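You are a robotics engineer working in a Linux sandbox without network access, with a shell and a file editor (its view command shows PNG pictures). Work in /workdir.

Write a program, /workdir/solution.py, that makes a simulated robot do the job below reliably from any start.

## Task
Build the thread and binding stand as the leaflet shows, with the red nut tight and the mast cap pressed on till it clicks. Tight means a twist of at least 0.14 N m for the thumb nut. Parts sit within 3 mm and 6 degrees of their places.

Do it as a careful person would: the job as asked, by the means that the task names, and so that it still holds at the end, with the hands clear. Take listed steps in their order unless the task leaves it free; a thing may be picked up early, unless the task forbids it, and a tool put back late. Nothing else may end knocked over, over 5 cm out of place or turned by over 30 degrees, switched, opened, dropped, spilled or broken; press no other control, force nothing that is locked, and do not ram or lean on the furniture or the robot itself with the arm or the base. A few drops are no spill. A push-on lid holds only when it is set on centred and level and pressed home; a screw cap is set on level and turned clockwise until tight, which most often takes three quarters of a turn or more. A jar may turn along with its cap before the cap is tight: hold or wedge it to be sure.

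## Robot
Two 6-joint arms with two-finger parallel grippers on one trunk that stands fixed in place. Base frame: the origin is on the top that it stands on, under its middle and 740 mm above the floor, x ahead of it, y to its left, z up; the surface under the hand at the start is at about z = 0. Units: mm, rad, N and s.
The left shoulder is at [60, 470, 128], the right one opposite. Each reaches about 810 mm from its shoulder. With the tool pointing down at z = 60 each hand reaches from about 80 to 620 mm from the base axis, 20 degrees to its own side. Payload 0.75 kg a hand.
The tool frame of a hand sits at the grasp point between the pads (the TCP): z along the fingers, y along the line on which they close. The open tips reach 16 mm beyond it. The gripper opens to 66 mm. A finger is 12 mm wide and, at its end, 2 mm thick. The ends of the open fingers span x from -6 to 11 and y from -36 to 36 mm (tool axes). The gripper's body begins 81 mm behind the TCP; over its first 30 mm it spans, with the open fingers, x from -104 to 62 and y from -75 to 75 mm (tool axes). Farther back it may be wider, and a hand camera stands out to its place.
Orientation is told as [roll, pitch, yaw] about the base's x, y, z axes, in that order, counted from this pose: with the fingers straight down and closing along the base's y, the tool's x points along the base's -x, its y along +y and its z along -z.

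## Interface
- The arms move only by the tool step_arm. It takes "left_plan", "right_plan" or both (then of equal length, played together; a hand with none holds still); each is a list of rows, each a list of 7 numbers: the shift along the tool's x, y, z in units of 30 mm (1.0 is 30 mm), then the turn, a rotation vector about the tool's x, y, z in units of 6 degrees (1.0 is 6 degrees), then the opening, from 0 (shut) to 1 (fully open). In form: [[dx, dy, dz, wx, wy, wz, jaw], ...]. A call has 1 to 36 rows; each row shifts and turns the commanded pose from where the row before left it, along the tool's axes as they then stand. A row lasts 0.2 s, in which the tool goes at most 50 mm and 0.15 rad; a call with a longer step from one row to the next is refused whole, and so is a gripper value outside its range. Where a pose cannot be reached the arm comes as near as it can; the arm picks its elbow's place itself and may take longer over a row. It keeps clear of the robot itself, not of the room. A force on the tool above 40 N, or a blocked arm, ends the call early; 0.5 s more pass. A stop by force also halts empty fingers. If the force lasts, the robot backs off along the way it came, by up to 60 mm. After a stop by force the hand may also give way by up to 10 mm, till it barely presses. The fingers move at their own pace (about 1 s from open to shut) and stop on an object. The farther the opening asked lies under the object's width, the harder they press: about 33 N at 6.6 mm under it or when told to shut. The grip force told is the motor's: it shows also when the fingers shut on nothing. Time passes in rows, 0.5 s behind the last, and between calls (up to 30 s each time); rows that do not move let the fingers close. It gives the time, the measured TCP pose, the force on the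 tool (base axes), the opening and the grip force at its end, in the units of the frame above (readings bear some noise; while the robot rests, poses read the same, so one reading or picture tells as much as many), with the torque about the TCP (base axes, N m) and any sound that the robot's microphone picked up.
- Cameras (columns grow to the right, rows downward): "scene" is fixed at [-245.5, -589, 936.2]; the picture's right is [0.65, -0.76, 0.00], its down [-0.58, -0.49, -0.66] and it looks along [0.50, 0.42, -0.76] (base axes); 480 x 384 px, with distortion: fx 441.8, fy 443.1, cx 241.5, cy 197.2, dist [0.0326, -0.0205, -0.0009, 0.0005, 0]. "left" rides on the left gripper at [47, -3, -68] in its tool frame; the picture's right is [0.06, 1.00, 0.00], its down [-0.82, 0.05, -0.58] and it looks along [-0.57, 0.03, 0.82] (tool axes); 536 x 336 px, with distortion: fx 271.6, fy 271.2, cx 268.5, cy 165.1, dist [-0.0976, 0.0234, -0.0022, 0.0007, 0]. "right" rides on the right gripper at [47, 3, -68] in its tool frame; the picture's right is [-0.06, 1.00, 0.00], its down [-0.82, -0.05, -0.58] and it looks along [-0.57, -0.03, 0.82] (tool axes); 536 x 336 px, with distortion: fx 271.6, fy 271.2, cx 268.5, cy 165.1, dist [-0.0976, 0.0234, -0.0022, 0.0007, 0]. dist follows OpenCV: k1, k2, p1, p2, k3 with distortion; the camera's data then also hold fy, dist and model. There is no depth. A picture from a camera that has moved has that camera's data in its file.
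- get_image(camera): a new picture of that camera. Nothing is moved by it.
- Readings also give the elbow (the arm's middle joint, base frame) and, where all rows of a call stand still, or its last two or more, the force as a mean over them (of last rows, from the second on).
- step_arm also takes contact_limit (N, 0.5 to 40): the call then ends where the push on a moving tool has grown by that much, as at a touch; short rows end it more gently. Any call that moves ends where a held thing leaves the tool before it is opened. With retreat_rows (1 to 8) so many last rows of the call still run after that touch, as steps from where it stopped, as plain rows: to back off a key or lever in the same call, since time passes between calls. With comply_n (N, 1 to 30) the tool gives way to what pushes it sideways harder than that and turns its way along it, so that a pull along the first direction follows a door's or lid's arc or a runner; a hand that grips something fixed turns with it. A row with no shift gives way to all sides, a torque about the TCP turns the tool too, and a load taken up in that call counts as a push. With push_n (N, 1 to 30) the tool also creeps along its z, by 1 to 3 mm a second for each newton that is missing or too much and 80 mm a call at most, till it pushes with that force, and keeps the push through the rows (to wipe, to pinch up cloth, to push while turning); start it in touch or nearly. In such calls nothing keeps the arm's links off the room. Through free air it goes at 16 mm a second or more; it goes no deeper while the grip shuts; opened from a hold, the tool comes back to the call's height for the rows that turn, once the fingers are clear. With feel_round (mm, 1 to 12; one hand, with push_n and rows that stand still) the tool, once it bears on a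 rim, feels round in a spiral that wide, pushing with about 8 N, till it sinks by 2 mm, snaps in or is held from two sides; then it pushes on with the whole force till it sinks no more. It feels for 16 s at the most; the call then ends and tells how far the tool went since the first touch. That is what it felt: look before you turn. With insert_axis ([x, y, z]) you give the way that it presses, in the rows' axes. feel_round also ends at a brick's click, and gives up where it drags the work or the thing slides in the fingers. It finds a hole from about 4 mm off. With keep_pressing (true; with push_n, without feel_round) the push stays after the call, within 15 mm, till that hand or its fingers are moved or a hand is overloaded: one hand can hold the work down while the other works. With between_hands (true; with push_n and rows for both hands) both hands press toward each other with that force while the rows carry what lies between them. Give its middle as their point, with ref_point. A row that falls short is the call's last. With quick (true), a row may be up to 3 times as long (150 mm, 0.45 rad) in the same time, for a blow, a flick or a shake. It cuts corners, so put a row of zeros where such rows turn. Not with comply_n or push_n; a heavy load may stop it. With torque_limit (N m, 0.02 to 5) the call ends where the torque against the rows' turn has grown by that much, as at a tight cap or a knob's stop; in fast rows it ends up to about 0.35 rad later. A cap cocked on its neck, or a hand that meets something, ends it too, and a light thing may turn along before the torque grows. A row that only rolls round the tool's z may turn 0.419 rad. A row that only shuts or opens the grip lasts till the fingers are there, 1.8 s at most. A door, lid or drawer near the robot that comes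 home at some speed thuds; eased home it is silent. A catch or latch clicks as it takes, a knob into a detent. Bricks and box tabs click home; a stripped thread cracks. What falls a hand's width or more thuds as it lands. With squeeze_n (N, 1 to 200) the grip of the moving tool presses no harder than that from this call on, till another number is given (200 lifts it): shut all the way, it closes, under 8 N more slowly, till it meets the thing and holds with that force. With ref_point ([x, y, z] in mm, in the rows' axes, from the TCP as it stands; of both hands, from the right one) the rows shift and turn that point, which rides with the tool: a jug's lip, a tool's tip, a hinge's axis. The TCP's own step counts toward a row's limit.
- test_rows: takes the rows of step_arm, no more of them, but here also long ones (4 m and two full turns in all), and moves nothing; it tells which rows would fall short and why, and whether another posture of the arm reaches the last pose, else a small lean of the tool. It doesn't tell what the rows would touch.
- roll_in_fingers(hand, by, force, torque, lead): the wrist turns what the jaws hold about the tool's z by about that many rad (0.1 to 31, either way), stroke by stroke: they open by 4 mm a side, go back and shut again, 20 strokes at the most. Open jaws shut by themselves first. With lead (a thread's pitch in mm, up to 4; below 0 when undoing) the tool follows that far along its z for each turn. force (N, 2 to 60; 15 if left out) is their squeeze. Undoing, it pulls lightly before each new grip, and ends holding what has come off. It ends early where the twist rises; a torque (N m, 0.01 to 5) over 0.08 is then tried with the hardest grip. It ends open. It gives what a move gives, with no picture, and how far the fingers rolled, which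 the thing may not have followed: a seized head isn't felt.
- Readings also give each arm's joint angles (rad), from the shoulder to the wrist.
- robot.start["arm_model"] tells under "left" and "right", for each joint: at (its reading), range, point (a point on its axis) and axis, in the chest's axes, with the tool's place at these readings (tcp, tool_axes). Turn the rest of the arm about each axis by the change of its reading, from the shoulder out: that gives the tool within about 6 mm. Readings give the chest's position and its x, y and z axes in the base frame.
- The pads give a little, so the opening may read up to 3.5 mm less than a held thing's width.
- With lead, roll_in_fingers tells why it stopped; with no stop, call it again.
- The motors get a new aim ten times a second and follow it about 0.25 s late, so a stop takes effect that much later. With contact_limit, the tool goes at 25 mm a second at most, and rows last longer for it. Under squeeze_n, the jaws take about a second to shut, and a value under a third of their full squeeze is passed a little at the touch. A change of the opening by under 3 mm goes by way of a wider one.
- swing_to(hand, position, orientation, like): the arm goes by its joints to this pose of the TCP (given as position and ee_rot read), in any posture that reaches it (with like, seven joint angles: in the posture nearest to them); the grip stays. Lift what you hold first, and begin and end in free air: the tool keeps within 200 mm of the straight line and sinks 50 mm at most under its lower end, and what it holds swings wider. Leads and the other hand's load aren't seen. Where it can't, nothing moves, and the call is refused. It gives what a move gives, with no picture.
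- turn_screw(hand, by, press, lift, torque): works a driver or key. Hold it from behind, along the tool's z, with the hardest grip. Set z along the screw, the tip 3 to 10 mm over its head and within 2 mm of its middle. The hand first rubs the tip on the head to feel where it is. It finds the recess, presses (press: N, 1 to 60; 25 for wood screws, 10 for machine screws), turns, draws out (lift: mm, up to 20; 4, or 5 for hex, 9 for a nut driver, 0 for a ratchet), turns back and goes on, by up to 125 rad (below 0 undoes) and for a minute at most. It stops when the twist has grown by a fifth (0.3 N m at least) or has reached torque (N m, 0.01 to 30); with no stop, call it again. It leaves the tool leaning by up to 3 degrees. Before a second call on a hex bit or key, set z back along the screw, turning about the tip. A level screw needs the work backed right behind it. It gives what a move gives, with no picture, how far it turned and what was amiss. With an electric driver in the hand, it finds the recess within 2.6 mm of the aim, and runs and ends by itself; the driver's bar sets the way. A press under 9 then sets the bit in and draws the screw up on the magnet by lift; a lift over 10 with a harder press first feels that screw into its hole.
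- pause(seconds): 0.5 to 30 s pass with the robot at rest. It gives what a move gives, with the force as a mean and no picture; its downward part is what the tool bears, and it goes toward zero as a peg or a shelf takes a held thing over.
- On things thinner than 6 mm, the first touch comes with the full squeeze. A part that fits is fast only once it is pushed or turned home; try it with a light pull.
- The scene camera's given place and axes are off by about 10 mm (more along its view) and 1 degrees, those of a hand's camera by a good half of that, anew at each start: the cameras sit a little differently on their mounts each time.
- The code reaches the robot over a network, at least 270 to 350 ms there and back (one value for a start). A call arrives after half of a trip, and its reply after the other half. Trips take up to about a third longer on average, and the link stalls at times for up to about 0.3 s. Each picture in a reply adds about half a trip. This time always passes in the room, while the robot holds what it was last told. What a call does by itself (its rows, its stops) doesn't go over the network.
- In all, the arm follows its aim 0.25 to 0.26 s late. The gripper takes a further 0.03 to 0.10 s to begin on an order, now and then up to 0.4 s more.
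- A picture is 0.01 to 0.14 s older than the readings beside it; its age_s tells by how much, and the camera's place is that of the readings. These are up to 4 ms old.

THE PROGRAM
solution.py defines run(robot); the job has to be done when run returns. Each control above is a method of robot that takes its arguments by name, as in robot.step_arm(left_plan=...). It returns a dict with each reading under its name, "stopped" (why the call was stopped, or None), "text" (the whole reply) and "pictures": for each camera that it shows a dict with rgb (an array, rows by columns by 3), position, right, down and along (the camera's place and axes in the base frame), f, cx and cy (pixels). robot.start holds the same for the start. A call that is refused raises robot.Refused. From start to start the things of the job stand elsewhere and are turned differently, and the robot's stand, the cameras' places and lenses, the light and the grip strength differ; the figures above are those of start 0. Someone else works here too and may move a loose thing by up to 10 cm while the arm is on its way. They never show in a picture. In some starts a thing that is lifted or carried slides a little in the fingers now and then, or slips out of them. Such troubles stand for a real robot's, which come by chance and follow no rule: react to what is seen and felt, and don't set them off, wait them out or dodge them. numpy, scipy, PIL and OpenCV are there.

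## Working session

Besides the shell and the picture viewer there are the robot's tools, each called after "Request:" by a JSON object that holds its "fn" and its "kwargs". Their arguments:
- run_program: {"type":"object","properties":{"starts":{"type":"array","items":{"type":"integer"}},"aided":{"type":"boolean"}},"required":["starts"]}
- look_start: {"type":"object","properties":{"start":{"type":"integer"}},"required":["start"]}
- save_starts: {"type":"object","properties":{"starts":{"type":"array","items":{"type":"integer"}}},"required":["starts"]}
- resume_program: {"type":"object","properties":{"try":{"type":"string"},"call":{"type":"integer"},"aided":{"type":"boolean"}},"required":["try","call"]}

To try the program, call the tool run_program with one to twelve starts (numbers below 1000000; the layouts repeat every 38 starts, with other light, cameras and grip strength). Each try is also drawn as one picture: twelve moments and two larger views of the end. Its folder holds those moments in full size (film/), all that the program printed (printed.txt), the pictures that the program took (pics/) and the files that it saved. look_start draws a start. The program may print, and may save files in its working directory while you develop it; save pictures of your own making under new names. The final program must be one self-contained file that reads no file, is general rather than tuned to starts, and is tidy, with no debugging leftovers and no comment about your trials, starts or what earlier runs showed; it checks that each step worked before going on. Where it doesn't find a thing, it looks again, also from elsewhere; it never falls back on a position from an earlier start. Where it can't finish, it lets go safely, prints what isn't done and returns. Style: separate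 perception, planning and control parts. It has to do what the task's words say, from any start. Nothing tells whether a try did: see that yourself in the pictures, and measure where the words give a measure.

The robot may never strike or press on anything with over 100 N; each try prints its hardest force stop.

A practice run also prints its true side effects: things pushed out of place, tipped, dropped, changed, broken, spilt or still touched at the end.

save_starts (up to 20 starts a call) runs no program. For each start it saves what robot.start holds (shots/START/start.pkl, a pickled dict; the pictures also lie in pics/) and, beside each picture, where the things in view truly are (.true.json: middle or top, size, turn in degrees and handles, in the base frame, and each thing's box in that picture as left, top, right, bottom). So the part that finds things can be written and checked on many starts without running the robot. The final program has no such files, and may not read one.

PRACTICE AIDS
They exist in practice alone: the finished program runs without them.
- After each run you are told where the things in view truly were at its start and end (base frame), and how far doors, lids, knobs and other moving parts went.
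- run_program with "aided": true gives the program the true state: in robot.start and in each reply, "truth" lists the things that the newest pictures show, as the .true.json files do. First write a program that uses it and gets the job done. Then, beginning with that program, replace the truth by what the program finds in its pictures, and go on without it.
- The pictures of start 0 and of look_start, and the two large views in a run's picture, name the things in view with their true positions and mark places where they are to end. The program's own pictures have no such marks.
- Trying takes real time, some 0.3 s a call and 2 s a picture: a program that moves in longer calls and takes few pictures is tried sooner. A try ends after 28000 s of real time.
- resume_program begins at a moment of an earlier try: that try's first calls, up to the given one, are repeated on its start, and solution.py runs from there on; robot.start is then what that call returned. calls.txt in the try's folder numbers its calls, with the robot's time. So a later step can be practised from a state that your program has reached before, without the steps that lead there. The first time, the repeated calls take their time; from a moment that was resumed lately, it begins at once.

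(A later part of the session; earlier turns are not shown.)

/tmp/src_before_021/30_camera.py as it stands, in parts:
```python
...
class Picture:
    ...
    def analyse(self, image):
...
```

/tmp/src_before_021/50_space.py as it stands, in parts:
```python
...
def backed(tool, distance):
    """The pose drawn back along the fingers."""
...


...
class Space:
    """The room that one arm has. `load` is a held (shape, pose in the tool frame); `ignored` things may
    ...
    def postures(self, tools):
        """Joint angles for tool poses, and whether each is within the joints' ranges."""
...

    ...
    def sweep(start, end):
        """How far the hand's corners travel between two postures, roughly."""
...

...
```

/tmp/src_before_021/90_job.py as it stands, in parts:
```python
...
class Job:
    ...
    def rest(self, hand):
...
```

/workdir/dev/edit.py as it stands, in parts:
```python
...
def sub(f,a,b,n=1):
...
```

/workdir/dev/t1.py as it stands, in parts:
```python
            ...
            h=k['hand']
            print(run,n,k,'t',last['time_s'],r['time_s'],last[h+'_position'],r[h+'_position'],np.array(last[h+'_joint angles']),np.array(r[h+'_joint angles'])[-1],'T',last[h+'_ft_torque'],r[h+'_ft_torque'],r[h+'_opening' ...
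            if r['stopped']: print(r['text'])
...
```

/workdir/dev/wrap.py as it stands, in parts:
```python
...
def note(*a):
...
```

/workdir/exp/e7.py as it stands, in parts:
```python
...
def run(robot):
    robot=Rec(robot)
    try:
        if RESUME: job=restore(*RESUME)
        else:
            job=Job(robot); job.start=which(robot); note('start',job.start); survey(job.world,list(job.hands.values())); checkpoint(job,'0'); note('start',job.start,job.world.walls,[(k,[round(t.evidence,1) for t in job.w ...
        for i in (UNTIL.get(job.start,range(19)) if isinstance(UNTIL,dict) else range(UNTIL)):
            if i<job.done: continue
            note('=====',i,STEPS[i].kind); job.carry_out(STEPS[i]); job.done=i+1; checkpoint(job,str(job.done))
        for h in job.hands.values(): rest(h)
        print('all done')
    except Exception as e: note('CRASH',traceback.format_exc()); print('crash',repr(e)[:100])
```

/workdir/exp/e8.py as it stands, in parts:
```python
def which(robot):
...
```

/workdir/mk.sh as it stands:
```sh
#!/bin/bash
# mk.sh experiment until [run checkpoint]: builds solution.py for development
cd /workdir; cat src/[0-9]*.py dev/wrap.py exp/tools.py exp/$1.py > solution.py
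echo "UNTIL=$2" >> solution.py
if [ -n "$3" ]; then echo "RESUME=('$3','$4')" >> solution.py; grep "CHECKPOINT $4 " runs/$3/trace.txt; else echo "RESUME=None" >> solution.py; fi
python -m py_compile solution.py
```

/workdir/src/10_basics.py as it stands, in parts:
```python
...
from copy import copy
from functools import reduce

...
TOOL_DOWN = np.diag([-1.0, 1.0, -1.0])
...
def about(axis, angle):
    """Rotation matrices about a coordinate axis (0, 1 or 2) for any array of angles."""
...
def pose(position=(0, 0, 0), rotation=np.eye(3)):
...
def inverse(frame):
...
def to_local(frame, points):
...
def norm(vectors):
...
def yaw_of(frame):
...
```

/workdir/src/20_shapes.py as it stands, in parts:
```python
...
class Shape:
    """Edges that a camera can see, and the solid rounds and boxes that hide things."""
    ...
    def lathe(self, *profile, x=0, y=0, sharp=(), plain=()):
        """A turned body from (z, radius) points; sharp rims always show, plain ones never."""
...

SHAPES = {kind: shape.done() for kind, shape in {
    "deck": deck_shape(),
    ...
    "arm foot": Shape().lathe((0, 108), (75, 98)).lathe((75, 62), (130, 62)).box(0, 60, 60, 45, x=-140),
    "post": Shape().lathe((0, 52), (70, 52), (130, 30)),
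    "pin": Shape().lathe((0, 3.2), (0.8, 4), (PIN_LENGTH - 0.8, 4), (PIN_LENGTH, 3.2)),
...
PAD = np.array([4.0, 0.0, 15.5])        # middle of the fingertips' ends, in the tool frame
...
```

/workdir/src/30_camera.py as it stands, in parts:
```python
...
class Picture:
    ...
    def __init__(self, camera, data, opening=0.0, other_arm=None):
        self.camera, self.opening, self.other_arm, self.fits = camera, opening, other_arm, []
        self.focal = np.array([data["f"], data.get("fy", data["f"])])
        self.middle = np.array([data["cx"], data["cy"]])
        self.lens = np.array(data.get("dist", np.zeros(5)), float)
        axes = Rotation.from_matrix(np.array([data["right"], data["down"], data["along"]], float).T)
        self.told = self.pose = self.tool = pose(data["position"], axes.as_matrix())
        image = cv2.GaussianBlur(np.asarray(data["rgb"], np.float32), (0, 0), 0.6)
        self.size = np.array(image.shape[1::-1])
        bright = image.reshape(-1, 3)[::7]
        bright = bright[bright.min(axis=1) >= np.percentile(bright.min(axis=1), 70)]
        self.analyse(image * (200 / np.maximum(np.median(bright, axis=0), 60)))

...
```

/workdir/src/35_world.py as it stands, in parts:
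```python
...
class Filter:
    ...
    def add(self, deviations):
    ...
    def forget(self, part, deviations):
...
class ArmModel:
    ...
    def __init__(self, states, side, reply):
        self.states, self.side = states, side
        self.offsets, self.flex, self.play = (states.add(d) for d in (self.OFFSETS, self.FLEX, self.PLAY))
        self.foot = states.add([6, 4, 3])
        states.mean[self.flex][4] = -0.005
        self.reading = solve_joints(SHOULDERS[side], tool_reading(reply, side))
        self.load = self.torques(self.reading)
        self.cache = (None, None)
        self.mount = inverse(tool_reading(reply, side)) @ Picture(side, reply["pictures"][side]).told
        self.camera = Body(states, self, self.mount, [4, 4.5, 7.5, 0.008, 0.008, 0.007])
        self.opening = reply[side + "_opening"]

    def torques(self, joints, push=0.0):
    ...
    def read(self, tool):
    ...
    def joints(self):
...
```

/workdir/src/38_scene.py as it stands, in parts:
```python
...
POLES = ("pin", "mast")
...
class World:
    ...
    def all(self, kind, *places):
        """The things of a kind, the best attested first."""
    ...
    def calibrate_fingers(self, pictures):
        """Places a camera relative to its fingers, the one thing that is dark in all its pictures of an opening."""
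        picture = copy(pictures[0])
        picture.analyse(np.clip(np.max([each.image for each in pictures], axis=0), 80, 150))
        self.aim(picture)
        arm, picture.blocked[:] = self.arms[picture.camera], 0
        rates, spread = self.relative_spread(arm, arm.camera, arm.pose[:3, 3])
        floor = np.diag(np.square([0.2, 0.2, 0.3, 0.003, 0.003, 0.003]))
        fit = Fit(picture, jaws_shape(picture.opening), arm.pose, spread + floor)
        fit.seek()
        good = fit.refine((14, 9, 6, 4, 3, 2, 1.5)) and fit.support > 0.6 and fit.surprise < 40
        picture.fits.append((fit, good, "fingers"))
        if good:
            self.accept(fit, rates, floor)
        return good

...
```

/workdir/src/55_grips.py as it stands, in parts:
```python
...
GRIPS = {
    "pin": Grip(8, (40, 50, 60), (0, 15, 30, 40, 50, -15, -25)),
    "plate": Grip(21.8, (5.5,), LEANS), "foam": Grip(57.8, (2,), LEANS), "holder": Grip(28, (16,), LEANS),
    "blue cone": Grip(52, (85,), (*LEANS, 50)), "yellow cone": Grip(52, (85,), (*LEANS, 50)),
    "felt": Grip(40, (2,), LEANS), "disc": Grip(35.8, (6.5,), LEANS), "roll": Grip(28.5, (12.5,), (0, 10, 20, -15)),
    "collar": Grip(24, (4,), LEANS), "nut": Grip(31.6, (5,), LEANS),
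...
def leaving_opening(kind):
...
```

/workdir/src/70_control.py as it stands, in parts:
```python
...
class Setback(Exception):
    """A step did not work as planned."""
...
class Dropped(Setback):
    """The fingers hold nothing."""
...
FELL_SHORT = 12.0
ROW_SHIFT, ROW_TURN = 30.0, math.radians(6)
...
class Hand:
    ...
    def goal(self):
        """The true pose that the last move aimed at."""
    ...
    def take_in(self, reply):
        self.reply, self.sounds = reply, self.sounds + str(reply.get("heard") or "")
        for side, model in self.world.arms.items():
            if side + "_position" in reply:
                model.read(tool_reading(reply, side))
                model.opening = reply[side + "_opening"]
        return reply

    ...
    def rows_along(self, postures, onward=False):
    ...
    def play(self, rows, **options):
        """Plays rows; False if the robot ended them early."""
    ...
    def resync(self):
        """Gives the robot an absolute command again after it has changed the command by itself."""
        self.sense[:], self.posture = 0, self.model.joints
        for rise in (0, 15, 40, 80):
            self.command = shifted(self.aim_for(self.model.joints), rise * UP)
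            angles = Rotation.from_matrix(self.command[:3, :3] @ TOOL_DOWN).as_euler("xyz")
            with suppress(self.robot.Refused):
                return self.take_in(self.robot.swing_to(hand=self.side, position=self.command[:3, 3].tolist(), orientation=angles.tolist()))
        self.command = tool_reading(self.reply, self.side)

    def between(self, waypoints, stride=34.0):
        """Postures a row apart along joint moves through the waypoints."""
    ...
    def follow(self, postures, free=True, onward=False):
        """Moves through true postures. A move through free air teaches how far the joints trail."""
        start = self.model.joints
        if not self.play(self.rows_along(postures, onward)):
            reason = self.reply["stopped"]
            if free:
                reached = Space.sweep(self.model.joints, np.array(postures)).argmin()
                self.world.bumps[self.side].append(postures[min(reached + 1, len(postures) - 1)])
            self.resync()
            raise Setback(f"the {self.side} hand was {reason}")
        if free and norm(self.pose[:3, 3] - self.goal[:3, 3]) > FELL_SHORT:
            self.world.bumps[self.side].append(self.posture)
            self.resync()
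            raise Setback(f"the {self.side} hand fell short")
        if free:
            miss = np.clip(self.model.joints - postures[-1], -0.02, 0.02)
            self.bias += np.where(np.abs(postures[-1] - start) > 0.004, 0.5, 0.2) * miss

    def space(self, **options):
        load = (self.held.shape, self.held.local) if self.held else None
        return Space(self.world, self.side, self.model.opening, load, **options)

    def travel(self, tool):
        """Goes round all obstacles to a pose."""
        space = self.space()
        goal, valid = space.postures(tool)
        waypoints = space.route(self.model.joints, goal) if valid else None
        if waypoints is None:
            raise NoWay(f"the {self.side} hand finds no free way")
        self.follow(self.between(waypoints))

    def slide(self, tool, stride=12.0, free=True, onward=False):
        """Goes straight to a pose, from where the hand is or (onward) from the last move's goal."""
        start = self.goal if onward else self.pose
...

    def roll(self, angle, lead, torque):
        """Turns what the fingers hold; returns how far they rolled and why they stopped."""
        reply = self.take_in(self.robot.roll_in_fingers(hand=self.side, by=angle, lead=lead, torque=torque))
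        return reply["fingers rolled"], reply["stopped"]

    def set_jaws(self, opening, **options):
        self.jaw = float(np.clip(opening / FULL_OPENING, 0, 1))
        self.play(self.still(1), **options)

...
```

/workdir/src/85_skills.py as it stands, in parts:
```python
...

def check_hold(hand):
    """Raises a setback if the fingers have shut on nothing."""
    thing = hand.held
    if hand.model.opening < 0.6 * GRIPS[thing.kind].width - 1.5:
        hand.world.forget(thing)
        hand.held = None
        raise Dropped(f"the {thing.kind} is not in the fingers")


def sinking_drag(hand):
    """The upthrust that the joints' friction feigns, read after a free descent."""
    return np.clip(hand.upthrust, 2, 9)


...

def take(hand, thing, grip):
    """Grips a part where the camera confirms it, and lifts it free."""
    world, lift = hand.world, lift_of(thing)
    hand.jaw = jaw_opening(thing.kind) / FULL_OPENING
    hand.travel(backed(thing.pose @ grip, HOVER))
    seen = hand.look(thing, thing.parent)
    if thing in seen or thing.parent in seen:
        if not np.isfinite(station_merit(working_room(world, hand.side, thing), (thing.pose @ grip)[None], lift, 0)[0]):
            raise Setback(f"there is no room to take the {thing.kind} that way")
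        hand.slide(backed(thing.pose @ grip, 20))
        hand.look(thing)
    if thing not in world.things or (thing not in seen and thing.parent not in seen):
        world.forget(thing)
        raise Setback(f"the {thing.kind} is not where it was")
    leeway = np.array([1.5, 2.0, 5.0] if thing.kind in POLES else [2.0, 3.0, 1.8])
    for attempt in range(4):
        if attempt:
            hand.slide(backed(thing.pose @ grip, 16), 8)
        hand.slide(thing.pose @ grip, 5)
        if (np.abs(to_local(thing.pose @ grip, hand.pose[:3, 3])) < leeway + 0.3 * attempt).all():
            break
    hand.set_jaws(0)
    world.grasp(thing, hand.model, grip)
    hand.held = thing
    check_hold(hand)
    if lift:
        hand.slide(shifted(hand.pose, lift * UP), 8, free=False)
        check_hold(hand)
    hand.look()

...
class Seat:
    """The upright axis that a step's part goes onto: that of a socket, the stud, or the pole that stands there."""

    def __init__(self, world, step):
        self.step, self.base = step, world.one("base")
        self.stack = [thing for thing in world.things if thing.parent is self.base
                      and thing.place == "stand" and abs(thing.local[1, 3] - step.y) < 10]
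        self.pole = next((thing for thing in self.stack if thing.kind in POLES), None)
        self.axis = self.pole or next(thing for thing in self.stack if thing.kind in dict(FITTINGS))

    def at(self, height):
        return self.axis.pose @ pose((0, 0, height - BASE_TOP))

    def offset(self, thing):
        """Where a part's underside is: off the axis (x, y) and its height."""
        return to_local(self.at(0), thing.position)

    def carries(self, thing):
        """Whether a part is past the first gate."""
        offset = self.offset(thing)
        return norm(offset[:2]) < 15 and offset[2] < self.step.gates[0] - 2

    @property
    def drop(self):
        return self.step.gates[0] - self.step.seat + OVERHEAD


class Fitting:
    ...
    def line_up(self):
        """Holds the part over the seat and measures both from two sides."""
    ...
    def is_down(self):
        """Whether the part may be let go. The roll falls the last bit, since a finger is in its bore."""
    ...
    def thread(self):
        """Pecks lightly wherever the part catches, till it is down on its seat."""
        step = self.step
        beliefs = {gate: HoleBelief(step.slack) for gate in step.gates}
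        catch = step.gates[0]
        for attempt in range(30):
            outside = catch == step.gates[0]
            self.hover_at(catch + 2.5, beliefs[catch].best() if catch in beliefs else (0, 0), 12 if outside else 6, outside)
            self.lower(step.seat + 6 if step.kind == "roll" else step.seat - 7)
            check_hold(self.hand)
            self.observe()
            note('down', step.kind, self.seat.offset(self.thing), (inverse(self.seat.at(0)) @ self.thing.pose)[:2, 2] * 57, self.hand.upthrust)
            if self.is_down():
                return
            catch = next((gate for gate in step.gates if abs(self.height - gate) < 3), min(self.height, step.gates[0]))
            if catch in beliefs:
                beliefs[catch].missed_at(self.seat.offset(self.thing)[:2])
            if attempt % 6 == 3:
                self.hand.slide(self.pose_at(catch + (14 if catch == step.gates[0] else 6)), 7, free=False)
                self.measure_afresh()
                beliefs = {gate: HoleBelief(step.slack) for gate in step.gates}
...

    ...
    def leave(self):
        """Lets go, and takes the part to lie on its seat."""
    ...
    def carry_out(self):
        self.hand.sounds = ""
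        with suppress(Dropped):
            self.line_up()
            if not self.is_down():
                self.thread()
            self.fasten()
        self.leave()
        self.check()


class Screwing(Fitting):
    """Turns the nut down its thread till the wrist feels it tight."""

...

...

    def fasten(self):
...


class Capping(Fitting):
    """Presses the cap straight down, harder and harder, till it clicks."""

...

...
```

```bash
cd /workdir && cp -r src /tmp/src_before_022 && cat dev/edit.py && cat > dev/p1.py <<'E'
exec(open('/workdir/dev/edit.py').read())
# post
sub('src/20_shapes.py','''SHAPES = {kind''','''def post_shape():
    """The robot's own pole, which leans backward."""
    shape = Shape().lathe((0, 52), (70, 52), (130, 30))
    for x, z0, z1 in ((-10, 70, 150), (-45, 150, 250), (-80, 250, 350), (-115, 350, 600)):
        shape.lathe((z0, 35), (z1, 35), x=x)
    return shape


SHAPES = {kind''')
sub('src/20_shapes.py','''Shape().lathe((0, 52), (70, 52), (130, 30)),''','post_shape(),')
# lighter pictures
sub('src/10_basics.py','from functools import reduce','from functools import lru_cache, reduce')
between('src/30_camera.py','''        self.analyse(image * (200''','''    @property
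    def eye(self)''','''        self.image = image * (200 / np.maximum(np.median(bright, axis=0), 60))
        self.blocked = np.zeros(image.shape[:2], np.uint8)

    @property
    @lru_cache(maxsize=1)
    def shades(self):
        red, green, blue = np.log(self.image + 8).transpose(2, 0, 1)
        return np.stack([red - green, blue - green, np.log((self.image.mean(axis=2) + 8) / 208)], axis=-1)

    @property
    @lru_cache(maxsize=1)
    def structure(self):
        smooth = cv2.GaussianBlur(self.image, (0, 0), 0.9)
        across, down = (cv2.Sobel(smooth, -1, i, 1 - i) / 8 for i in (1, 0))
        return np.stack([(a * b).mean(axis=2) for a, b in ((across, across), (across, down), (down, down))], axis=-1)

''')
sub('src/38_scene.py','''picture.analyse(np.clip(np.max([each.image for each in pictures], axis=0), 80, 150))''','''picture.image = np.clip(np.max([each.image for each in pictures], axis=0), 80, 150)''')
sub('src/35_world.py','''        self.opening = reply[side + "_opening"]
''','''        self.opening, self.angles = reply[side + "_opening"], reply[side + "_joint angles"]
''')
sub('src/70_control.py','''                model.opening = reply[side + "_opening"]''','''                model.opening, model.angles = reply[side + "_opening"], reply[side + "_joint angles"]''')
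sub('src/70_control.py','''                return self.take_in(self.robot.swing_to(hand=self.side, position=self.command[:3, 3].tolist(), orientation=angles.tolist()))''','''                return self.take_in(self.robot.swing_to(hand=self.side, position=self.command[:3, 3].tolist(),
                                                        orientation=angles.tolist(), like=list(self.model.angles)))''')
between('src/70_control.py','''        start = self.model.joints
        if not self.play(self.rows_along''','''    def space(self''','''        start = self.model.joints
        played = self.play(self.rows_along(postures, onward))
        if not played or (free and norm(self.pose[:3, 3] - self.goal[:3, 3]) > FELL_SHORT):
            reason = self.reply["stopped"] or "held back"
            self.resync()
            if self.held and "left the tool" in reason:
                self.lose()
            if free:
                self.back_out(np.array([start, *postures]))
            raise Setback(f"the {self.side} hand was {reason}")
        if free:
            miss = np.clip(self.model.joints - postures[-1], -0.02, 0.02)
            self.bias += np.where(np.abs(postures[-1] - start) > 0.004, 0.5, 0.2) * miss

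    def back_out(self, postures):
        """Marks where a move was held up as a place to avoid, and goes back a little the way it came."""
        reached = Space.sweep(self.model.joints, postures).argmin()
        self.world.bumps[self.side].append(postures[min(reached + 1, len(postures) - 1)])
        self.play(self.rows_along(postures[reached::-1][:6]))
        self.resync()

    def lose(self):
        thing, self.held = self.held, None
        self.world.forget(thing)
        raise Dropped(f"the {thing.kind} is not in the fingers")

    def check_hold(self):
        if self.model.opening < 0.6 * GRIPS[self.held.kind].width - 1.5:
            self.lose()

''')
between('src/70_control.py','''    def roll(self''','''    def set_jaws''','''    def twist(self, wrist, pace=0.4, **options):
        """Turns the last joint alone to an angle, by `pace` rad a row; False if the robot ended that early."""
        angle = wrist - self.posture[5]
        count = 1 + int(abs(angle) / pace)
        self.command = self.command @ pose(rotation=about(2, angle))
        self.posture = np.r_[self.posture[:5], wrist]
        return self.play([[0, 0, 0, 0, 0, angle / count / ROW_TURN, self.jaw]] * count, **options)

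''')
between('src/85_skills.py','def check_hold(hand)','def sinking_drag','')
s=open('src/85_skills.py').read().replace('check_hold(hand)','hand.check_hold()').replace('check_hold(self.hand)','self.hand.check_hold()'); open('src/85_skills.py','w').write(s)
sub('src/90_job.py','check_hold(hand)','hand.check_hold()')
sub('src/85_skills.py','''def take(hand, thing, grip):''','''def settle(hand, tool, leeway):
    """Slides onto a pose, and again from a little way back if the joints stuck and left the hand off it."""
    for attempt in range(4):
        if (np.abs(to_local(tool, hand.pose[:3, 3])) < np.add(leeway, 0.3 * max(attempt - 1, 0))).all():
            break
        if attempt:
            hand.slide(backed(tool, 16), 8)
        hand.slide(tool, 5)


def take(hand, thing, grip):''')
between('src/85_skills.py','''    leeway = np.array([1.5''','''    hand.set_jaws(0)''','''    settle(hand, thing.pose @ grip, (1.5, 2.0, 5.0) if thing.kind in POLES else (2.0, 3.0, 1.8))
''')
between('src/85_skills.py','''        with suppress(Dropped):
            self.line_up()''','''        self.leave()''','''        try:
            self.line_up()
            if not self.is_down():
                self.thread()
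            self.fasten()
        except Dropped:
            if norm(self.seat.offset(self.thing)[:2]) > 15:
                raise
''')
between('src/85_skills.py','''    """Turns the nut down its thread''','''class Capping''','''    """Turns the nut down its thread, stroke by stroke, till the wrist feels it tight."""

    LEAD, TRAVEL, TORQUE, SWING = 1.25, 7.2, 0.25, 2.6

    def __init__(self, hand, watcher, seat):
        super().__init__(hand, watcher, seat)
        self.home, self.fast = self.step.seat - self.TRAVEL, False

    def regrip(self):
        """Winds the open fingers back, and shuts them on the nut where it now is."""
        hand = self.hand
        hand.set_jaws(leaving_opening("nut"))
        hand.twist(-self.SWING)
        tool = self.seat.at(self.expected + 4 + PAD[2]) @ pose(rotation=TOOL_DOWN)
        settle(hand, tool @ pose(rotation=about(2, yaw_of(inverse(tool) @ hand.pose))), (1.5, 1.5, 2.5))
        hand.set_jaws(0)

    def stroke(self):
        """Turns forward, slowly where the nut may be about to bear; True when the torque stops it."""
        hand, start = self.hand, self.hand.model.joints[5]
        hand.check_hold()
        brisk = min(start + (self.expected - self.home - 1.3) * 2 * np.pi / self.LEAD, self.SWING)
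        free = brisk < start + 0.4 or hand.twist(brisk, torque_limit=self.TORQUE)
        if free and brisk < self.SWING:
            free = hand.twist(self.SWING, 0.08, torque_limit=self.TORQUE)
        self.expected -= (hand.model.joints[5] - start) * self.LEAD / (2 * np.pi)
        note('stroke', start, hand.model.joints[5], self.expected, hand.reply[hand.side + '_ft_torque'], hand.reply[hand.side + '_ft_force'], to_local(self.seat.at(0), hand.pose[:3, 3]), hand.model.opening)
        return not free

    def fasten(self):
        rest(self.watcher)
        self.sights, self.expected = [], self.height
        self.fast = self.stroke()
        while not self.fast and self.expected > self.home - 3:
            self.regrip()
            self.fast = self.stroke()
        self.expected = max(self.expected, self.home)
        self.hand.set_jaws(leaving_opening("nut"))
        self.hand.resync()


''')
E
python dev/p1.py && cat > exp/e9.py <<'E'
_stroke=Screwing.stroke
def stroke(self):
    hand, start = self.hand, self.hand.model.joints[5]
    if self.expected-self.home>2.0 or not FINE: return _stroke(self)
    q=start; tq=0
    while q<2.5:
        q+=0.2 if tq<0.08 else 0.05; hand.twist(q,0.1); tq=abs(hand.reply[hand.side+'_ft_torque'][2])
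        note('fine',q,hand.model.joints[5],hand.reply[hand.side+'_ft_torque'],hand.reply.get('heard'))
        if tq>0.3: break
    self.expected -= (hand.model.joints[5] - start) * self.LEAD / (2 * np.pi)
    note('stroke',self.expected)
    return tq>0.3
Screwing.stroke=stroke
exec(open('/workdir/exp/e7.py').read().replace("job.start=which(robot);","job.start=which(robot); globals()['FINE']=job.start in (1,19);"))
E
./mk.sh e9 "{1:[15],19:[10,11,12,13,14,15],2:[15],7:[15],29:[10,11,12,13,14,15],21:[15]}"
```

```text
import re
def sub(f,a,b,n=1):
    p='/workdir/src/'+f; s=open(p).read(); assert s.count(a)>=1,(f,a); assert n==0 or s.count(a)==n,(f,a,s.count(a)); open(p,'w').write(s.replace(a,b))
def between(f,a,b,new):
    p='/workdir/src/'+f; s=open(p).read(); i=s.index(a); j=s.index(b,i) if b else len(s); open(p,'w').write(s[:i]+new+s[j:])
Traceback (most recent call last):
  File "/workdir/dev/p1.py", line 3, in <module>
    sub('src/20_shapes.py','''SHAPES = {kind''','''def post_shape():
    ~~~^^^^^^^^^^^^^^^^^^^^^^^^^^^^^^^^^^^^^^^^^^^^^^^^^^^^^^^^^^^^^
        """The robot's own pole, which leans backward."""
        ^^^^^^^^^^^^^^^^^^^^^^^^^^^^^^^^^^^^^^^^^^^^^^^^^
    ...<5 lines>...
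    
    
    SHAPES = {kind''')
    ^^^^^^^^^^^^^^^^^^
  File "<string>", line 3, in sub
FileNotFoundError: [Errno 2] No such file or directory: '/workdir/src/src/20_shapes.py'
```

```bash
cd /workdir && sed -i "s#p='/workdir/src/'+f#p='/workdir/src/'+f.replace('src/','')#" dev/edit.py && python dev/p1.py && cat > exp/e9.py <<'E'
_stroke=Screwing.stroke
def stroke(self):
    hand, start = self.hand, self.hand.model.joints[5]
    if self.expected-self.home>2.0 or not FINE: return _stroke(self)
    q=start; tq=0
    while q<2.5:
        q+=0.2 if tq<0.08 else 0.05; hand.twist(q,0.1); tq=abs(hand.reply[hand.side+'_ft_torque'][2])
        note('fine',q,hand.model.joints[5],hand.reply[hand.side+'_ft_torque'],hand.reply.get('heard'))
        if tq>0.3: break
    self.expected -= (hand.model.joints[5] - start) * self.LEAD / (2 * np.pi)
    note('stroke',self.expected)
    return tq>0.3
Screwing.stroke=stroke
exec(open('/workdir/exp/e7.py').read().replace("job.start=which(robot);","job.start=which(robot); globals()['FINE']=job.start in (1,19);"))
E
./mk.sh e9 "{1:[15],19:[10,11,12,13,14,15],2:[15],7:[15],29:[10,11,12,13,14,15],21:[15]}"
```

```text
(no output)
```

Request:
{"fn": "run_program", "kwargs": {"starts": [1,19,2,7,29,21]}}

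```text
start 1: the program ran to its end; ended at 333 s after 171 calls; force stops 0; side effects: none; picture: runs/022_start1/film.png
truly, at the start (base frame, mm): spool pin middle [475.0, 157.0, 56.0], turned -90.0 degrees; cone plate middle [199.0, 207.0, 8.0], turned -62.0 degrees; foam ring middle [167.0, -69.0, 5.0], turned 126.0 degrees; cone holder middle [100.0, -251.0, 21.0], turned -26.0 degrees; blue thread cone middle [363.0, 306.0, 60.0], turned -101.0 degrees; spool pin middle [475.0, 109.0, 56.0], turned -90.0 degrees; cone plate middle [358.0, 431.0, 8.0], turned 152.0 degrees; foam ring middle [169.0, 97.0, 5.0], turned 176.0 degrees; cone holder middle [173.0, -223.0, 21.0], turned -172.0 degrees; yellow thread cone middle [533.0, 294.0, 60.0], turned -173.0 degrees; felt brake ring middle [137.0, -362.0, 4.0], turned -28.0 degrees; reel disc middle [328.0, -285.0, 8.0], turned -90.0 degrees; reel disc middle [494.0, -284.0, 8.0], turned -89.0 degrees; small binding roll middle [368.0, -579.0, 11.0], turned 175.0 degrees; brass collar middle [398.0, -435.0, 6.0], turned -168.0 degrees; square mast middle [475.0, 205.0, 129.0], turned -90.0 degrees
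truly, at the end (base frame, mm): cone plate middle [199.0, 207.0, 8.0], turned -62.0 degrees; foam ring middle [167.0, -69.0, 5.0], turned 126.0 degrees; cone holder middle [100.0, -251.0, 21.0], turned -26.0 degrees; blue thread cone middle [363.0, 306.0, 60.0], turned -101.0 degrees; spool pin middle [475.0, 109.0, 56.0], turned -90.0 degrees; cone plate middle [358.0, 431.0, 8.0], turned 152.0 degrees; foam ring middle [169.0, 97.0, 5.0], turned 176.0 degrees; cone holder middle [173.0, -223.0, 21.0], turned -172.0 degrees; yellow thread cone middle [533.0, 294.0, 60.0], turned -173.0 degrees; felt brake ring middle [137.0, -362.0, 4.0], turned -28.0 degrees; reel disc middle [328.0, -285.0, 8.0], turned -90.0 degrees; reel disc middle [494.0, -284.0, 8.0], turned -89.0 degrees; small binding roll middle [368.0, -579.0, 11.0], turned 175.0 degrees; brass collar middle [398.0, -435.0, 6.0], turned -168.0 degrees; square mast middle [475.0, 205.0, 129.0], turned -90.0 degrees; guide arm middle [485.0, -78.0, 6.0], turned -101.0 degrees
all done

start 19: the program ran to its end; ended at 637 s after 318 calls; force stops 0; side effects: none; picture: runs/022_start19/film.png
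truly, at the start (base frame, mm): spool pin middle [478.0, 71.0, 56.0], turned -87.0 degrees; cone plate middle [240.0, 231.0, 8.0], turned -45.0 degrees; foam ring middle [209.0, 94.0, 5.0], turned -93.0 degrees; cone holder middle [180.0, -217.0, 21.0], turned -98.0 degrees; blue thread cone middle [307.0, 461.0, 60.0], turned -109.0 degrees; spool pin middle [480.0, 23.0, 56.0], turned -87.0 degrees; cone plate middle [598.0, 287.0, 8.0], turned -62.0 degrees; foam ring middle [158.0, -54.0, 5.0], turned -167.0 degrees; cone holder middle [267.0, -448.0, 21.0], turned -93.0 degrees; yellow thread cone middle [407.0, 310.0, 60.0], turned -144.0 degrees; felt brake ring middle [235.0, -272.0, 4.0], turned 80.0 degrees; reel disc middle [340.0, -342.0, 8.0], turned 0.0 degrees; reel disc middle [495.0, -345.0, 8.0], turned -90.0 degrees; small binding roll middle [449.0, -552.0, 11.0], turned -159.0 degrees; brass collar middle [164.0, -379.0, 6.0], turned 7.0 degrees; square mast middle [475.0, 119.0, 129.0], turned -87.0 degrees
truly, at the end (base frame, mm): spool pin middle [478.0, 71.0, 56.0], turned -87.0 degrees; cone plate middle [240.0, 231.0, 8.0], turned -45.0 degrees; foam ring middle [209.0, 94.0, 5.0], turned -93.0 degrees; cone holder middle [180.0, -217.0, 21.0], turned -98.0 degrees; blue thread cone middle [307.0, 461.0, 60.0], turned -109.0 degrees; spool pin middle [480.0, 23.0, 56.0], turned -87.0 degrees; foam ring middle [158.0, -54.0, 5.0], turned -167.0 degrees; cone holder middle [267.0, -448.0, 21.0], turned -93.0 degrees; yellow thread cone middle [407.0, 310.0, 60.0], turned -144.0 degrees; reel disc middle [340.0, -170.0, 65.0], turned 14.0 degrees; reel disc middle [340.0, -170.0, 40.0], turned -60.0 degrees; brass collar middle [340.0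, -170.0, 78.0], turned 6.0 degrees; square mast middle [475.0, 119.0, 129.0], turned -87.0 degrees; guide arm middle [531.0, -177.0, 6.0], turned 98.0 degrees; thumb nut middle [340.0, -170.0, 93.0], turned -161.0 degrees; mast cap middle [214.0, 35.0, 8.0], turned -42.0 degrees
all done

start 2: the program ran to its end; ended at 246 s after 110 calls; force stops 0; side effects: none; picture: runs/022_start2/film.png
truly, at the start (base frame, mm): spool pin middle [416.0, 168.0, 56.0], turned -81.0 degrees; cone plate middle [252.0, 376.0, 8.0], turned 148.0 degrees; foam ring middle [149.0, 168.0, 5.0], turned 73.0 degrees; cone holder middle [152.0, -1.0, 21.0], turned -169.0 degrees; blue thread cone middle [76.0, 325.0, 60.0], turned 92.0 degrees; spool pin middle [423.0, 120.0, 56.0], turned -81.0 degrees; cone plate middle [415.0, 346.0, 8.0], turned -6.0 degrees; foam ring middle [91.0, 75.0, 5.0], turned -90.0 degrees; cone holder middle [141.0, -138.0, 21.0], turned 27.0 degrees; yellow thread cone middle [507.0, 526.0, 60.0], turned -157.0 degrees; felt brake ring middle [407.0, -450.0, 4.0], turned 35.0 degrees; reel disc middle [281.0, -239.0, 8.0], turned -91.0 degrees; reel disc middle [438.0, -217.0, 8.0], turned -2.0 degrees; small binding roll middle [226.0, -461.0, 11.0], turned -132.0 degrees; brass collar middle [340.0, -404.0, 6.0], turned -13.0 degrees; square mast middle [409.0, 215.0, 129.0], turned -81.0 degrees
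truly, at the end (base frame, mm): spool pin middle [416.0, 168.0, 56.0], turned -81.0 degrees; cone plate middle [252.0, 376.0, 8.0], turned 148.0 degrees; foam ring middle [149.0, 168.0, 5.0], turned 73.0 degrees; cone holder middle [152.0, -1.0, 21.0], turned -169.0 degrees; blue thread cone middle [76.0, 325.0, 60.0], turned 92.0 degrees; spool pin middle [423.0, 120.0, 56.0], turned -81.0 degrees; cone plate middle [415.0, 346.0, 8.0], turned -6.0 degrees; foam ring middle [91.0, 75.0, 5.0], turned -90.0 degrees; cone holder middle [141.0, -138.0, 21.0], turned 27.0 degrees; yellow thread cone middle [507.0, 526.0, 60.0], turned -157.0 degrees; felt brake ring middle [407.0, -450.0, 4.0], turned 35.0 degrees; reel disc middle [281.0, -239.0, 8.0], turned -91.0 degrees; reel disc middle [438.0, -217.0, 8.0], turned -2.0 degrees; small binding roll middle [226.0, -461.0, 11.0], turned -132.0 degrees; brass collar middle [340.0, -404.0, 6.0], turned -13.0 degrees; square mast middle [409.0, 215.0, 129.0], turned -81.0 degrees
all done

start 7: the program ran to its end; ended at 248 s after 114 calls; force stops 0; side effects: none; picture: runs/022_start7/film.png
truly, at the start (base frame, mm): spool pin middle [491.0, 129.0, 56.0], turned -65.0 degrees; cone plate middle [70.0, 181.0, 8.0], turned 25.0 degrees; foam ring middle [185.0, 90.0, 5.0], turned 3.0 degrees; cone holder middle [108.0, 14.0, 21.0], turned -154.0 degrees; blue thread cone middle [648.0, 227.0, 60.0], turned -150.0 degrees; spool pin middle [511.0, 86.0, 56.0], turned -65.0 degrees; cone plate middle [318.0, 296.0, 8.0], turned 151.0 degrees; foam ring middle [183.0, 2.0, 5.0], turned 0.0 degrees; cone holder middle [115.0, -72.0, 21.0], turned 175.0 degrees; yellow thread cone middle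 [321.0, 461.0, 60.0], turned -172.0 degrees; felt brake ring middle [536.0, -528.0, 4.0], turned -147.0 degrees; reel disc middle [337.0, -304.0, 8.0], turned 11.0 degrees; reel disc middle [495.0, -295.0, 8.0], turned -90.0 degrees; small binding roll middle [301.0, -468.0, 11.0], turned 96.0 degrees; brass collar middle [218.0, -69.0, 6.0], turned 113.0 degrees; square mast middle [471.0, 173.0, 129.0], turned -65.0 degrees
truly, at the end (base frame, mm): spool pin middle [491.0, 129.0, 56.0], turned -65.0 degrees; cone plate middle [70.0, 181.0, 8.0], turned 25.0 degrees; foam ring middle [185.0, 90.0, 5.0], turned 3.0 degrees; cone holder middle [108.0, 14.0, 21.0], turned -154.0 degrees; blue thread cone middle [648.0, 227.0, 60.0], turned -150.0 degrees; spool pin middle [511.0, 86.0, 56.0], turned -65.0 degrees; cone plate middle [318.0, 296.0, 8.0], turned 151.0 degrees; foam ring middle [183.0, 2.0, 5.0], turned 0.0 degrees; cone holder middle [115.0, -72.0, 21.0], turned 175.0 degrees; yellow thread cone middle [321.0, 461.0, 60.0], turned -172.0 degrees; felt brake ring middle [536.0, -528.0, 4.0], turned -147.0 degrees; reel disc middle [337.0, -304.0, 8.0], turned 11.0 degrees; reel disc middle [495.0, -295.0, 8.0], turned -90.0 degrees; small binding roll middle [301.0, -468.0, 11.0], turned 96.0 degrees; brass collar middle [218.0, -69.0, 6.0], turned 113.0 degrees; square mast middle [471.0, 173.0, 129.0], turned -65.0 degrees
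all done

start 29: the program ran to its end; ended at 632 s after 311 calls; force stops 0; side effects: none; picture: runs/022_start29/film.png
truly, at the start (base frame, mm): spool pin middle [516.0, 66.0, 56.0], turned -68.0 degrees; cone plate middle [325.0, 225.0, 8.0], turned -83.0 degrees; foam ring middle [47.0, -194.0, 5.0], turned -44.0 degrees; cone holder middle [225.0, -206.0, 21.0], turned -90.0 degrees; blue thread cone middle [206.0, 208.0, 60.0], turned 9.0 degrees; spool pin middle [534.0, 22.0, 56.0], turned -68.0 degrees; cone plate middle [468.0, 263.0, 8.0], turned -32.0 degrees; foam ring middle [141.0, 106.0, 5.0], turned 59.0 degrees; cone holder middle [209.0, -460.0, 21.0], turned -88.0 degrees; yellow thread cone middle [609.0, 291.0, 60.0], turned -73.0 degrees; felt brake ring middle [572.0, -556.0, 4.0], turned -92.0 degrees; reel disc middle [339.0, -408.0, 8.0], turned -90.0 degrees; reel disc middle [490.0, -400.0, 8.0], turned -86.0 degrees; small binding roll middle [333.0, -603.0, 11.0], turned 134.0 degrees; brass collar middle [140.0, -182.0, 6.0], turned -114.0 degrees; square mast middle [498.0, 111.0, 129.0], turned -68.0 degrees
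truly, at the end (base frame, mm): spool pin middle [516.0, 66.0, 56.0], turned -68.0 degrees; cone plate middle [325.0, 225.0, 8.0], turned -83.0 degrees; foam ring middle [47.0, -194.0, 5.0], turned -44.0 degrees; cone holder middle [225.0, -206.0, 21.0], turned -90.0 degrees; blue thread cone middle [206.0, 208.0, 60.0], turned 9.0 degrees; spool pin middle [534.0, 22.0, 56.0], turned -68.0 degrees; cone plate middle [468.0, 263.0, 8.0], turned -32.0 degrees; foam ring middle [141.0, 106.0, 5.0], turned 59.0 degrees; cone holder middle [209.0, -460.0, 21.0], turned -88.0 degrees; yellow thread cone middle [609.0, 291.0, 60.0], turned -73.0 degrees; reel disc middle [340.0, -220.0, 65.0], turned -58.0 degrees; reel disc middle [340.0, -220.0, 40.0], turned -56.0 degrees; brass collar middle [340.0, -220.0, 78.0], turned -142.0 degrees; square mast middle [498.0, 111.0, 129.0], turned -68.0 degrees; guide arm middle [502.0, -219.0, 6.0], turned 73.0 degrees; thumb nut middle [340.0, -220.0, 93.0], turned 137.0 degrees
all done

start 21: the program ran to its end; ended at 250 s after 109 calls; force stops 0; side effects: none; picture: runs/022_start21/film.png
truly, at the start (base frame, mm): spool pin middle [486.0, 159.0, 56.0], turned -74.0 degrees; cone plate middle [339.0, 316.0, 8.0], turned -84.0 degrees; foam ring middle [134.0, 324.0, 5.0], turned 8.0 degrees; cone holder middle [155.0, -217.0, 21.0], turned 130.0 degrees; blue thread cone middle [203.0, 418.0, 60.0], turned -161.0 degrees; spool pin middle [500.0, 113.0, 56.0], turned -74.0 degrees; cone plate middle [611.0, 245.0, 8.0], turned -152.0 degrees; foam ring middle [195.0, 101.0, 5.0], turned 4.0 degrees; cone holder middle [120.0, -74.0, 21.0], turned 27.0 degrees; yellow thread cone middle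 [449.0, 437.0, 60.0], turned -43.0 degrees; felt brake ring middle [401.0, -502.0, 4.0], turned -97.0 degrees; reel disc middle [296.0, -317.0, 8.0], turned -86.0 degrees; reel disc middle [473.0, -317.0, 8.0], turned -109.0 degrees; small binding roll middle [113.0, -344.0, 11.0], turned 0.0 degrees; brass collar middle [432.0, 33.0, 6.0], turned 80.0 degrees; square mast middle [472.0, 205.0, 129.0], turned -74.0 degrees
truly, at the end (base frame, mm): spool pin middle [486.0, 159.0, 56.0], turned -74.0 degrees; cone plate middle [339.0, 316.0, 8.0], turned -84.0 degrees; foam ring middle [134.0, 324.0, 5.0], turned 8.0 degrees; cone holder middle [155.0, -217.0, 21.0], turned 130.0 degrees; blue thread cone middle [203.0, 418.0, 60.0], turned -161.0 degrees; spool pin middle [500.0, 113.0, 56.0], turned -74.0 degrees; cone plate middle [611.0, 245.0, 8.0], turned -152.0 degrees; foam ring middle [195.0, 101.0, 5.0], turned 4.0 degrees; cone holder middle [120.0, -74.0, 21.0], turned 27.0 degrees; yellow thread cone middle [449.0, 437.0, 60.0], turned -43.0 degrees; felt brake ring middle [401.0, -502.0, 4.0], turned -97.0 degrees; reel disc middle [296.0, -317.0, 8.0], turned -86.0 degrees; reel disc middle [473.0, -317.0, 8.0], turned -109.0 degrees; small binding roll middle [113.0, -344.0, 11.0], turned 0.0 degrees; brass collar middle [432.0, 33.0, 6.0], turned 80.0 degrees; square mast middle [472.0, 205.0, 129.0], turned -74.0 degrees
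all done
```

```bash
cd /workdir; for r in runs/022_*; do echo == $r; awk '/===== 15/,/===== 16/' $r/trace.txt | grep -E "stroke|fine|TEXT|placed|SETBACK|down" | cut -c1-220 | awk '/fine/{n++; if(n%1)next} {print}' | tail -32; done
```

```text
== runs/022_start1
132 fine -1.602 -1.618 [0.28, -0.32, 0.1] None
133 fine -1.552 -1.566 [0.15, -0.38, 0.09] None
134 fine -1.502 -1.517 [0.06, -0.04, 0.08] None
135 fine -1.452 -1.467 [0.07, -0.01, 0.08] None
136 fine -1.402 -1.418 [-0.06, 0.06, 0.07] None
137 fine -1.202 -1.216 [0.04, 0.0, 0.06] None
138 fine -1.002 -1.014 [0.01, 0.01, 0.09] None
139 fine -0.952 -0.966 [-0.08, -0.01, 0.09] None
140 fine -0.902 -0.916 [-0.02, 0.01, 0.09] None
141 fine -0.852 -0.869 [0.07, 0.04, 0.09] None
142 fine -0.802 -0.817 [0.03, 0.02, 0.1] None
143 fine -0.752 -0.77 [-0.03, 0.14, 0.07] None
144 fine -0.552 -0.558 [0.21, 0.22, 0.05] None
145 fine -0.352 -0.365 [-0.27, 0.35, 0.12] None
146 fine -0.302 -0.319 [-0.21, 0.35, 0.06] None
147 fine -0.102 -0.11 [0.02, 0.45, 0.02] None
148 fine 0.098 0.084 [0.0, 0.11, 0.07] None
149 fine 0.298 0.286 [0.06, 0.12, 0.04] None
150 fine 0.498 0.49 [0.35, 0.12, 0.05] None
151 fine 0.698 0.696 [0.24, 0.3, 0.04] None
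152 fine 0.898 0.89 [0.13, 0.23, 0.05] None
153 fine 1.098 1.093 [0.11, 0.22, 0.06] None
154 fine 1.298 1.279 [0.09, 0.19, 0.13] None
155 fine 1.348 1.329 [-0.13, 0.34, 0.15] None
156 fine 1.398 1.374 [-0.13, 0.34, 0.14] None
157 fine 1.448 1.421 [-0.16, 0.32, 0.18] None
158 fine 1.498 1.472 [-0.15, 0.32, 0.26] None
159 fine 1.548 1.521 [-0.13, 0.39, 0.24] None
160 fine 1.598 1.559 [-0.22, 0.01, 0.28] None
161 fine 1.648 1.603 [0.21, 0.02, 0.4] None
161 stroke 86.19
167 placed nut True True [ 0.13 -0.05 85.52] [-0.02 -0.1 ]
== runs/022_start19
279 fine -2.392 -2.397 [-0.1, 0.18, 0.03] None
280 fine -2.192 -2.194 [-0.19, 0.3, 0.05] None
281 fine -1.992 -2.0 [-0.47, 0.26, 0.1] None
282 fine -1.942 -1.946 [-0.31, 0.38, 0.02] None
283 fine -1.742 -1.749 [-0.44, 0.31, 0.09] None
284 fine -1.692 -1.697 [-0.3, 0.49, 0.02] None
285 fine -1.492 -1.497 [-0.21, 0.55, 0.04] None
286 fine -1.292 -1.303 [-0.33, 0.2, 0.1] None
287 fine -1.242 -1.244 [-0.1, 0.23, 0.0] None
288 fine -1.042 -1.043 [-0.13, 0.37, 0.01] None
289 fine -0.842 -0.845 [-0.04, 0.33, 0.06] None
290 fine -0.642 -0.651 [0.08, 0.41, 0.02] None
291 fine -0.442 -0.446 [0.08, 0.34, 0.03] None
292 fine -0.242 -0.243 [0.07, 0.3, 0.02] None
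293 fine -0.042 -0.048 [0.12, -0.01, 0.03] None
294 fine 0.158 0.156 [0.32, -0.04, -0.04] None
295 fine 0.358 0.348 [0.14, -0.24, 0.09] None
296 fine 0.408 0.405 [0.32, -0.14, 0.02] None
297 fine 0.608 0.599 [0.22, -0.22, 0.01] None
298 fine 0.808 0.802 [0.3, -0.37, 0.08] None
299 fine 0.858 0.855 [0.63, -0.19, 0.07] None
300 fine 1.058 1.038 [0.48, -0.42, 0.14] None
301 fine 1.108 1.085 [-0.01, -0.08, 0.17] None
302 fine 1.158 1.13 [0.09, -0.1, 0.24] None
303 fine 1.208 1.184 [0.15, -0.11, 0.24] None
304 fine 1.258 1.227 [0.08, -0.04, 0.26] None
305 fine 1.308 1.278 [0.1, -0.05, 0.28] None
306 fine 1.358 1.325 [0.11, -0.06, 0.29] None
307 fine 1.408 1.376 [0.1, -0.07, 0.27] None
308 fine 1.458 1.391 [0.0, 0.09, 0.57] None
308 stroke 85.794
314 placed nut True True [-0.05 -0.13 85.85] [ 0.71 -0.86]
== runs/022_start2
65 down nut [-0.3  -0.07 93.18] [0.05 0.04] 6.2
68 stroke 0.005 2.59 92.569 [0.15, 0.07, 0.06] [-2.3, -4.7, 1.6] [ -0.07   1.4  110.72] 30.0
73 stroke -2.597 2.593 91.536 [-0.11, 0.17, 0.06] [1.7, 3.7, -4.2] [ -0.57   1.83 113.36] 30.0
78 stroke -2.593 2.587 90.506 [0.01, -0.06, 0.05] [-1.6, -2.6, 0.7] [ -0.38   0.54 111.17] 30.4
82 stroke -2.597 2.591 89.474 [-0.11, -0.05, -0.02] [1.3, 4.6, 0.1] [ -0.18   0.64 109.98] 30.8
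86 stroke -2.598 2.589 88.442 [0.33, -0.14, 0.05] [-0.7, -0.8, 0.2] [ -0.18   0.14 108.78] 30.7
90 stroke -2.598 2.591 87.409 [0.34, -0.16, 0.03] [-0.5, -1.1, 0.6] [ -0.38  -0.26 108.09] 30.8
95 stroke -2.594 2.594 86.377 [0.24, 0.0, 0.04] [-0.1, -0.7, 1.1] [ -0.38  -0.67 107.4 ] 30.1
100   TEXT stopped in row 18 (right hand): the torque grew by the amount asked; the commanded pose is now the measured one 
100 stroke -2.597 1.561 85.55 [-0.1, -0.02, -0.07] [-0.2, -0.3, 0.4] [  0.08   0.6  107.  ] 30.1
106 placed nut True True [-0.03  0.01 85.9 ] [-0.02 -0.09]
== runs/022_start21
64 down nut [ 0.   -0.56 92.77] [-0.25 -0.17] 5.6
67 stroke 0.101 2.586 92.175 [0.08, 0.14, 0.04] [0.2, 0.1, 0.5] [  1.17   1.89 111.96] 30.8
71 stroke -2.6 2.586 91.143 [0.04, 0.04, 0.04] [0.9, 0.4, 3.2] [  0.96  -1.38 110.18] 30.8
76 stroke -2.593 2.591 90.112 [0.04, -0.16, 0.05] [4.7, 4.2, -1.0] [  0.73  -0.99 110.92] 30.5
80 stroke -2.595 2.594 89.08 [0.12, -0.46, 0.05] [1.2, 1.8, 0.5] [ -0.35  -2.2  111.01] 30.1
85 stroke -2.582 2.595 88.05 [0.01, 0.22, 0.05] [0.0, -0.6, 2.8] [ -0.47  -0.59 105.77] 29.9
89 stroke -2.587 2.597 87.018 [-0.11, 0.35, 0.04] [-1.5, -0.9, 1.1] [ -0.29   0.92 105.17] 29.8
94 stroke -2.593 2.592 85.987 [-0.12, 0.31, 0.07] [0.1, -0.5, 0.0] [ -0.29   0.91 104.65] 30.3
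99   TEXT stopped in row 19 (right hand): the torque grew by the amount asked; the commanded pose is now the measured one 
99 stroke -2.592 1.563 85.16 [0.08, -0.2, -0.27] [-1.5, -0.8, 0.3] [ -2.12   1.07 104.78] 30.1
105 placed nut True True [-0.2  -0.16 85.49] [-0.07 -0.79]
== runs/022_start29
263 down nut [-0.01  0.11 92.96] [-0.35 -0.19] 8.5
266 stroke -0.039 2.595 92.435 [0.04, 0.5, -0.01] [2.9, 3.8, 1.9] [ -0.09   1.28 109.82] 30.8
271 stroke -2.602 2.582 91.404 [0.12, -0.53, 0.09] [1.9, 1.1, -2.6] [ -0.96  -0.86 111.01] 30.5
276 stroke -2.597 2.591 90.372 [-0.09, 0.31, 0.02] [-1.4, -1.0, 0.1] [  0.06   1.33 109.62] 30.2
281 stroke -2.581 2.597 89.341 [-0.17, 0.22, 0.05] [8.6, 8.6, -0.3] [ -0.36   0.58 108.85] 29.9
285 stroke -2.592 2.6 88.308 [-0.14, -0.03, 0.04] [4.2, 4.9, -0.1] [ -0.88  -0.22 108.95] 29.9
289 stroke -2.591 2.597 87.276 [-0.01, -0.07, 0.1] [3.6, 3.6, -3.7] [ -0.98  -0.12 109.05] 30.1
295 stroke -2.59 2.592 86.245 [-0.05, 0.2, 0.01] [-4.1, -2.0, 0.1] [ -0.44   1.39 105.59] 30.3
301   TEXT stopped in row 15 (right hand): the torque grew by the amount asked; the commanded pose is now the measured one 
301 stroke -2.594 1.38 85.455 [-0.15, 0.18, -0.05] [-1.0, -1.0, -0.7] [ -2.05   1.22 105.98] 30.3
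307 placed nut True True [-0.1  -0.14 85.66] [ 0.25 -0.97]
== runs/022_start7
65 down nut [ 0.29 -0.7  93.1 ] [-0.73 -0.2 ] 6.3
68 stroke 0.119 2.582 92.507 [-0.16, 0.16, 0.08] [-0.4, -0.3, 2.7] [ -0.18  -0.12 112.56] 29.9
73 stroke -2.596 2.593 91.474 [0.0, 0.07, 0.02] [3.8, 3.4, -5.1] [ -0.29  -0.38 112.46] 30.3
78 stroke -2.594 2.591 90.443 [0.01, 0.34, -0.02] [-3.8, -4.7, 1.6] [ -0.14   0.71 110.29] 30.2
83 stroke -2.581 2.595 89.413 [-0.18, 0.1, 0.11] [4.9, 6.6, -2.7] [ -0.51  -0.69 109.51] 30.8
87 stroke -2.595 2.594 88.38 [-0.14, -0.08, 0.05] [4.1, 4.8, -1.0] [ -0.3   -1.29 110.1 ] 30.7
92 stroke -2.591 2.593 87.349 [0.13, -0.02, 0.06] [-4.3, -6.4, 0.1] [ -0.23  -0.5  106.54] 30.7
98 stroke -2.588 2.601 86.317 [0.12, 0.08, 0.05] [2.4, 3.8, -1.5] [ -0.42  -1.5  104.45] 30.5
104   TEXT stopped in row 18 (right hand): the torque grew by the amount asked; the commanded pose is now the measured one 
104 stroke -2.585 1.601 85.484 [0.22, -0.01, -0.07] [-1.8, -1.4, 0.1] [  0.05  -0.96 106.55] 30.2
110 placed nut True True [ 0.17 -0.1  85.66] [ 0.28 -0.82]
```

```bash
cd /workdir && for r in 022_start19 022_start2; do ls -l --time-style=full-iso runs/$r | awk '{print $7,$9}' | grep -E "ck_|o_|film" | sort | awk 'NR%4==1' | cut -c1-8,19-40 | tr '\n' ';'; echo; grep CHECK runs/$r/trace.txt; done; du -sh runs; df -h /workdir | tail -1
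```

```text
00:00:00 film.png;23:35:34 o_055.jpg;23:36:40 o_078.jpg;23:37:11 o_087.jpg;23:38:07 o_098.jpg;23:39:16 o_120.jpg;23:39:58 o_131.jpg;23:40:43 ck_13.pkl;23:41:16 o_161.jpg;23:42:24 o_183.jpg;23:42:54 o_196.jpg;23:44:18 o_217.jpg;23:44:54 o_226.jpg;23:45:35 o_237.jpg;23:53:33 film;
42 CHECKPOINT 0 cpu 43.684
81 CHECKPOINT 11 cpu 50.961
116 CHECKPOINT 12 cpu 58.348
149 CHECKPOINT 13 cpu 68.516
183 CHECKPOINT 14 cpu 78.691
220 CHECKPOINT 15 cpu 89.234
314 CHECKPOINT 16 cpu 96.688
00:00:00 film.png;23:35:46 o_052.jpg;23:36:35 o_065.jpg;
42 CHECKPOINT 0 cpu 46.592
106 CHECKPOINT 16 cpu 53.553
4.1G	runs
/dev/vda        252G  6.6G   75G   9% /
```

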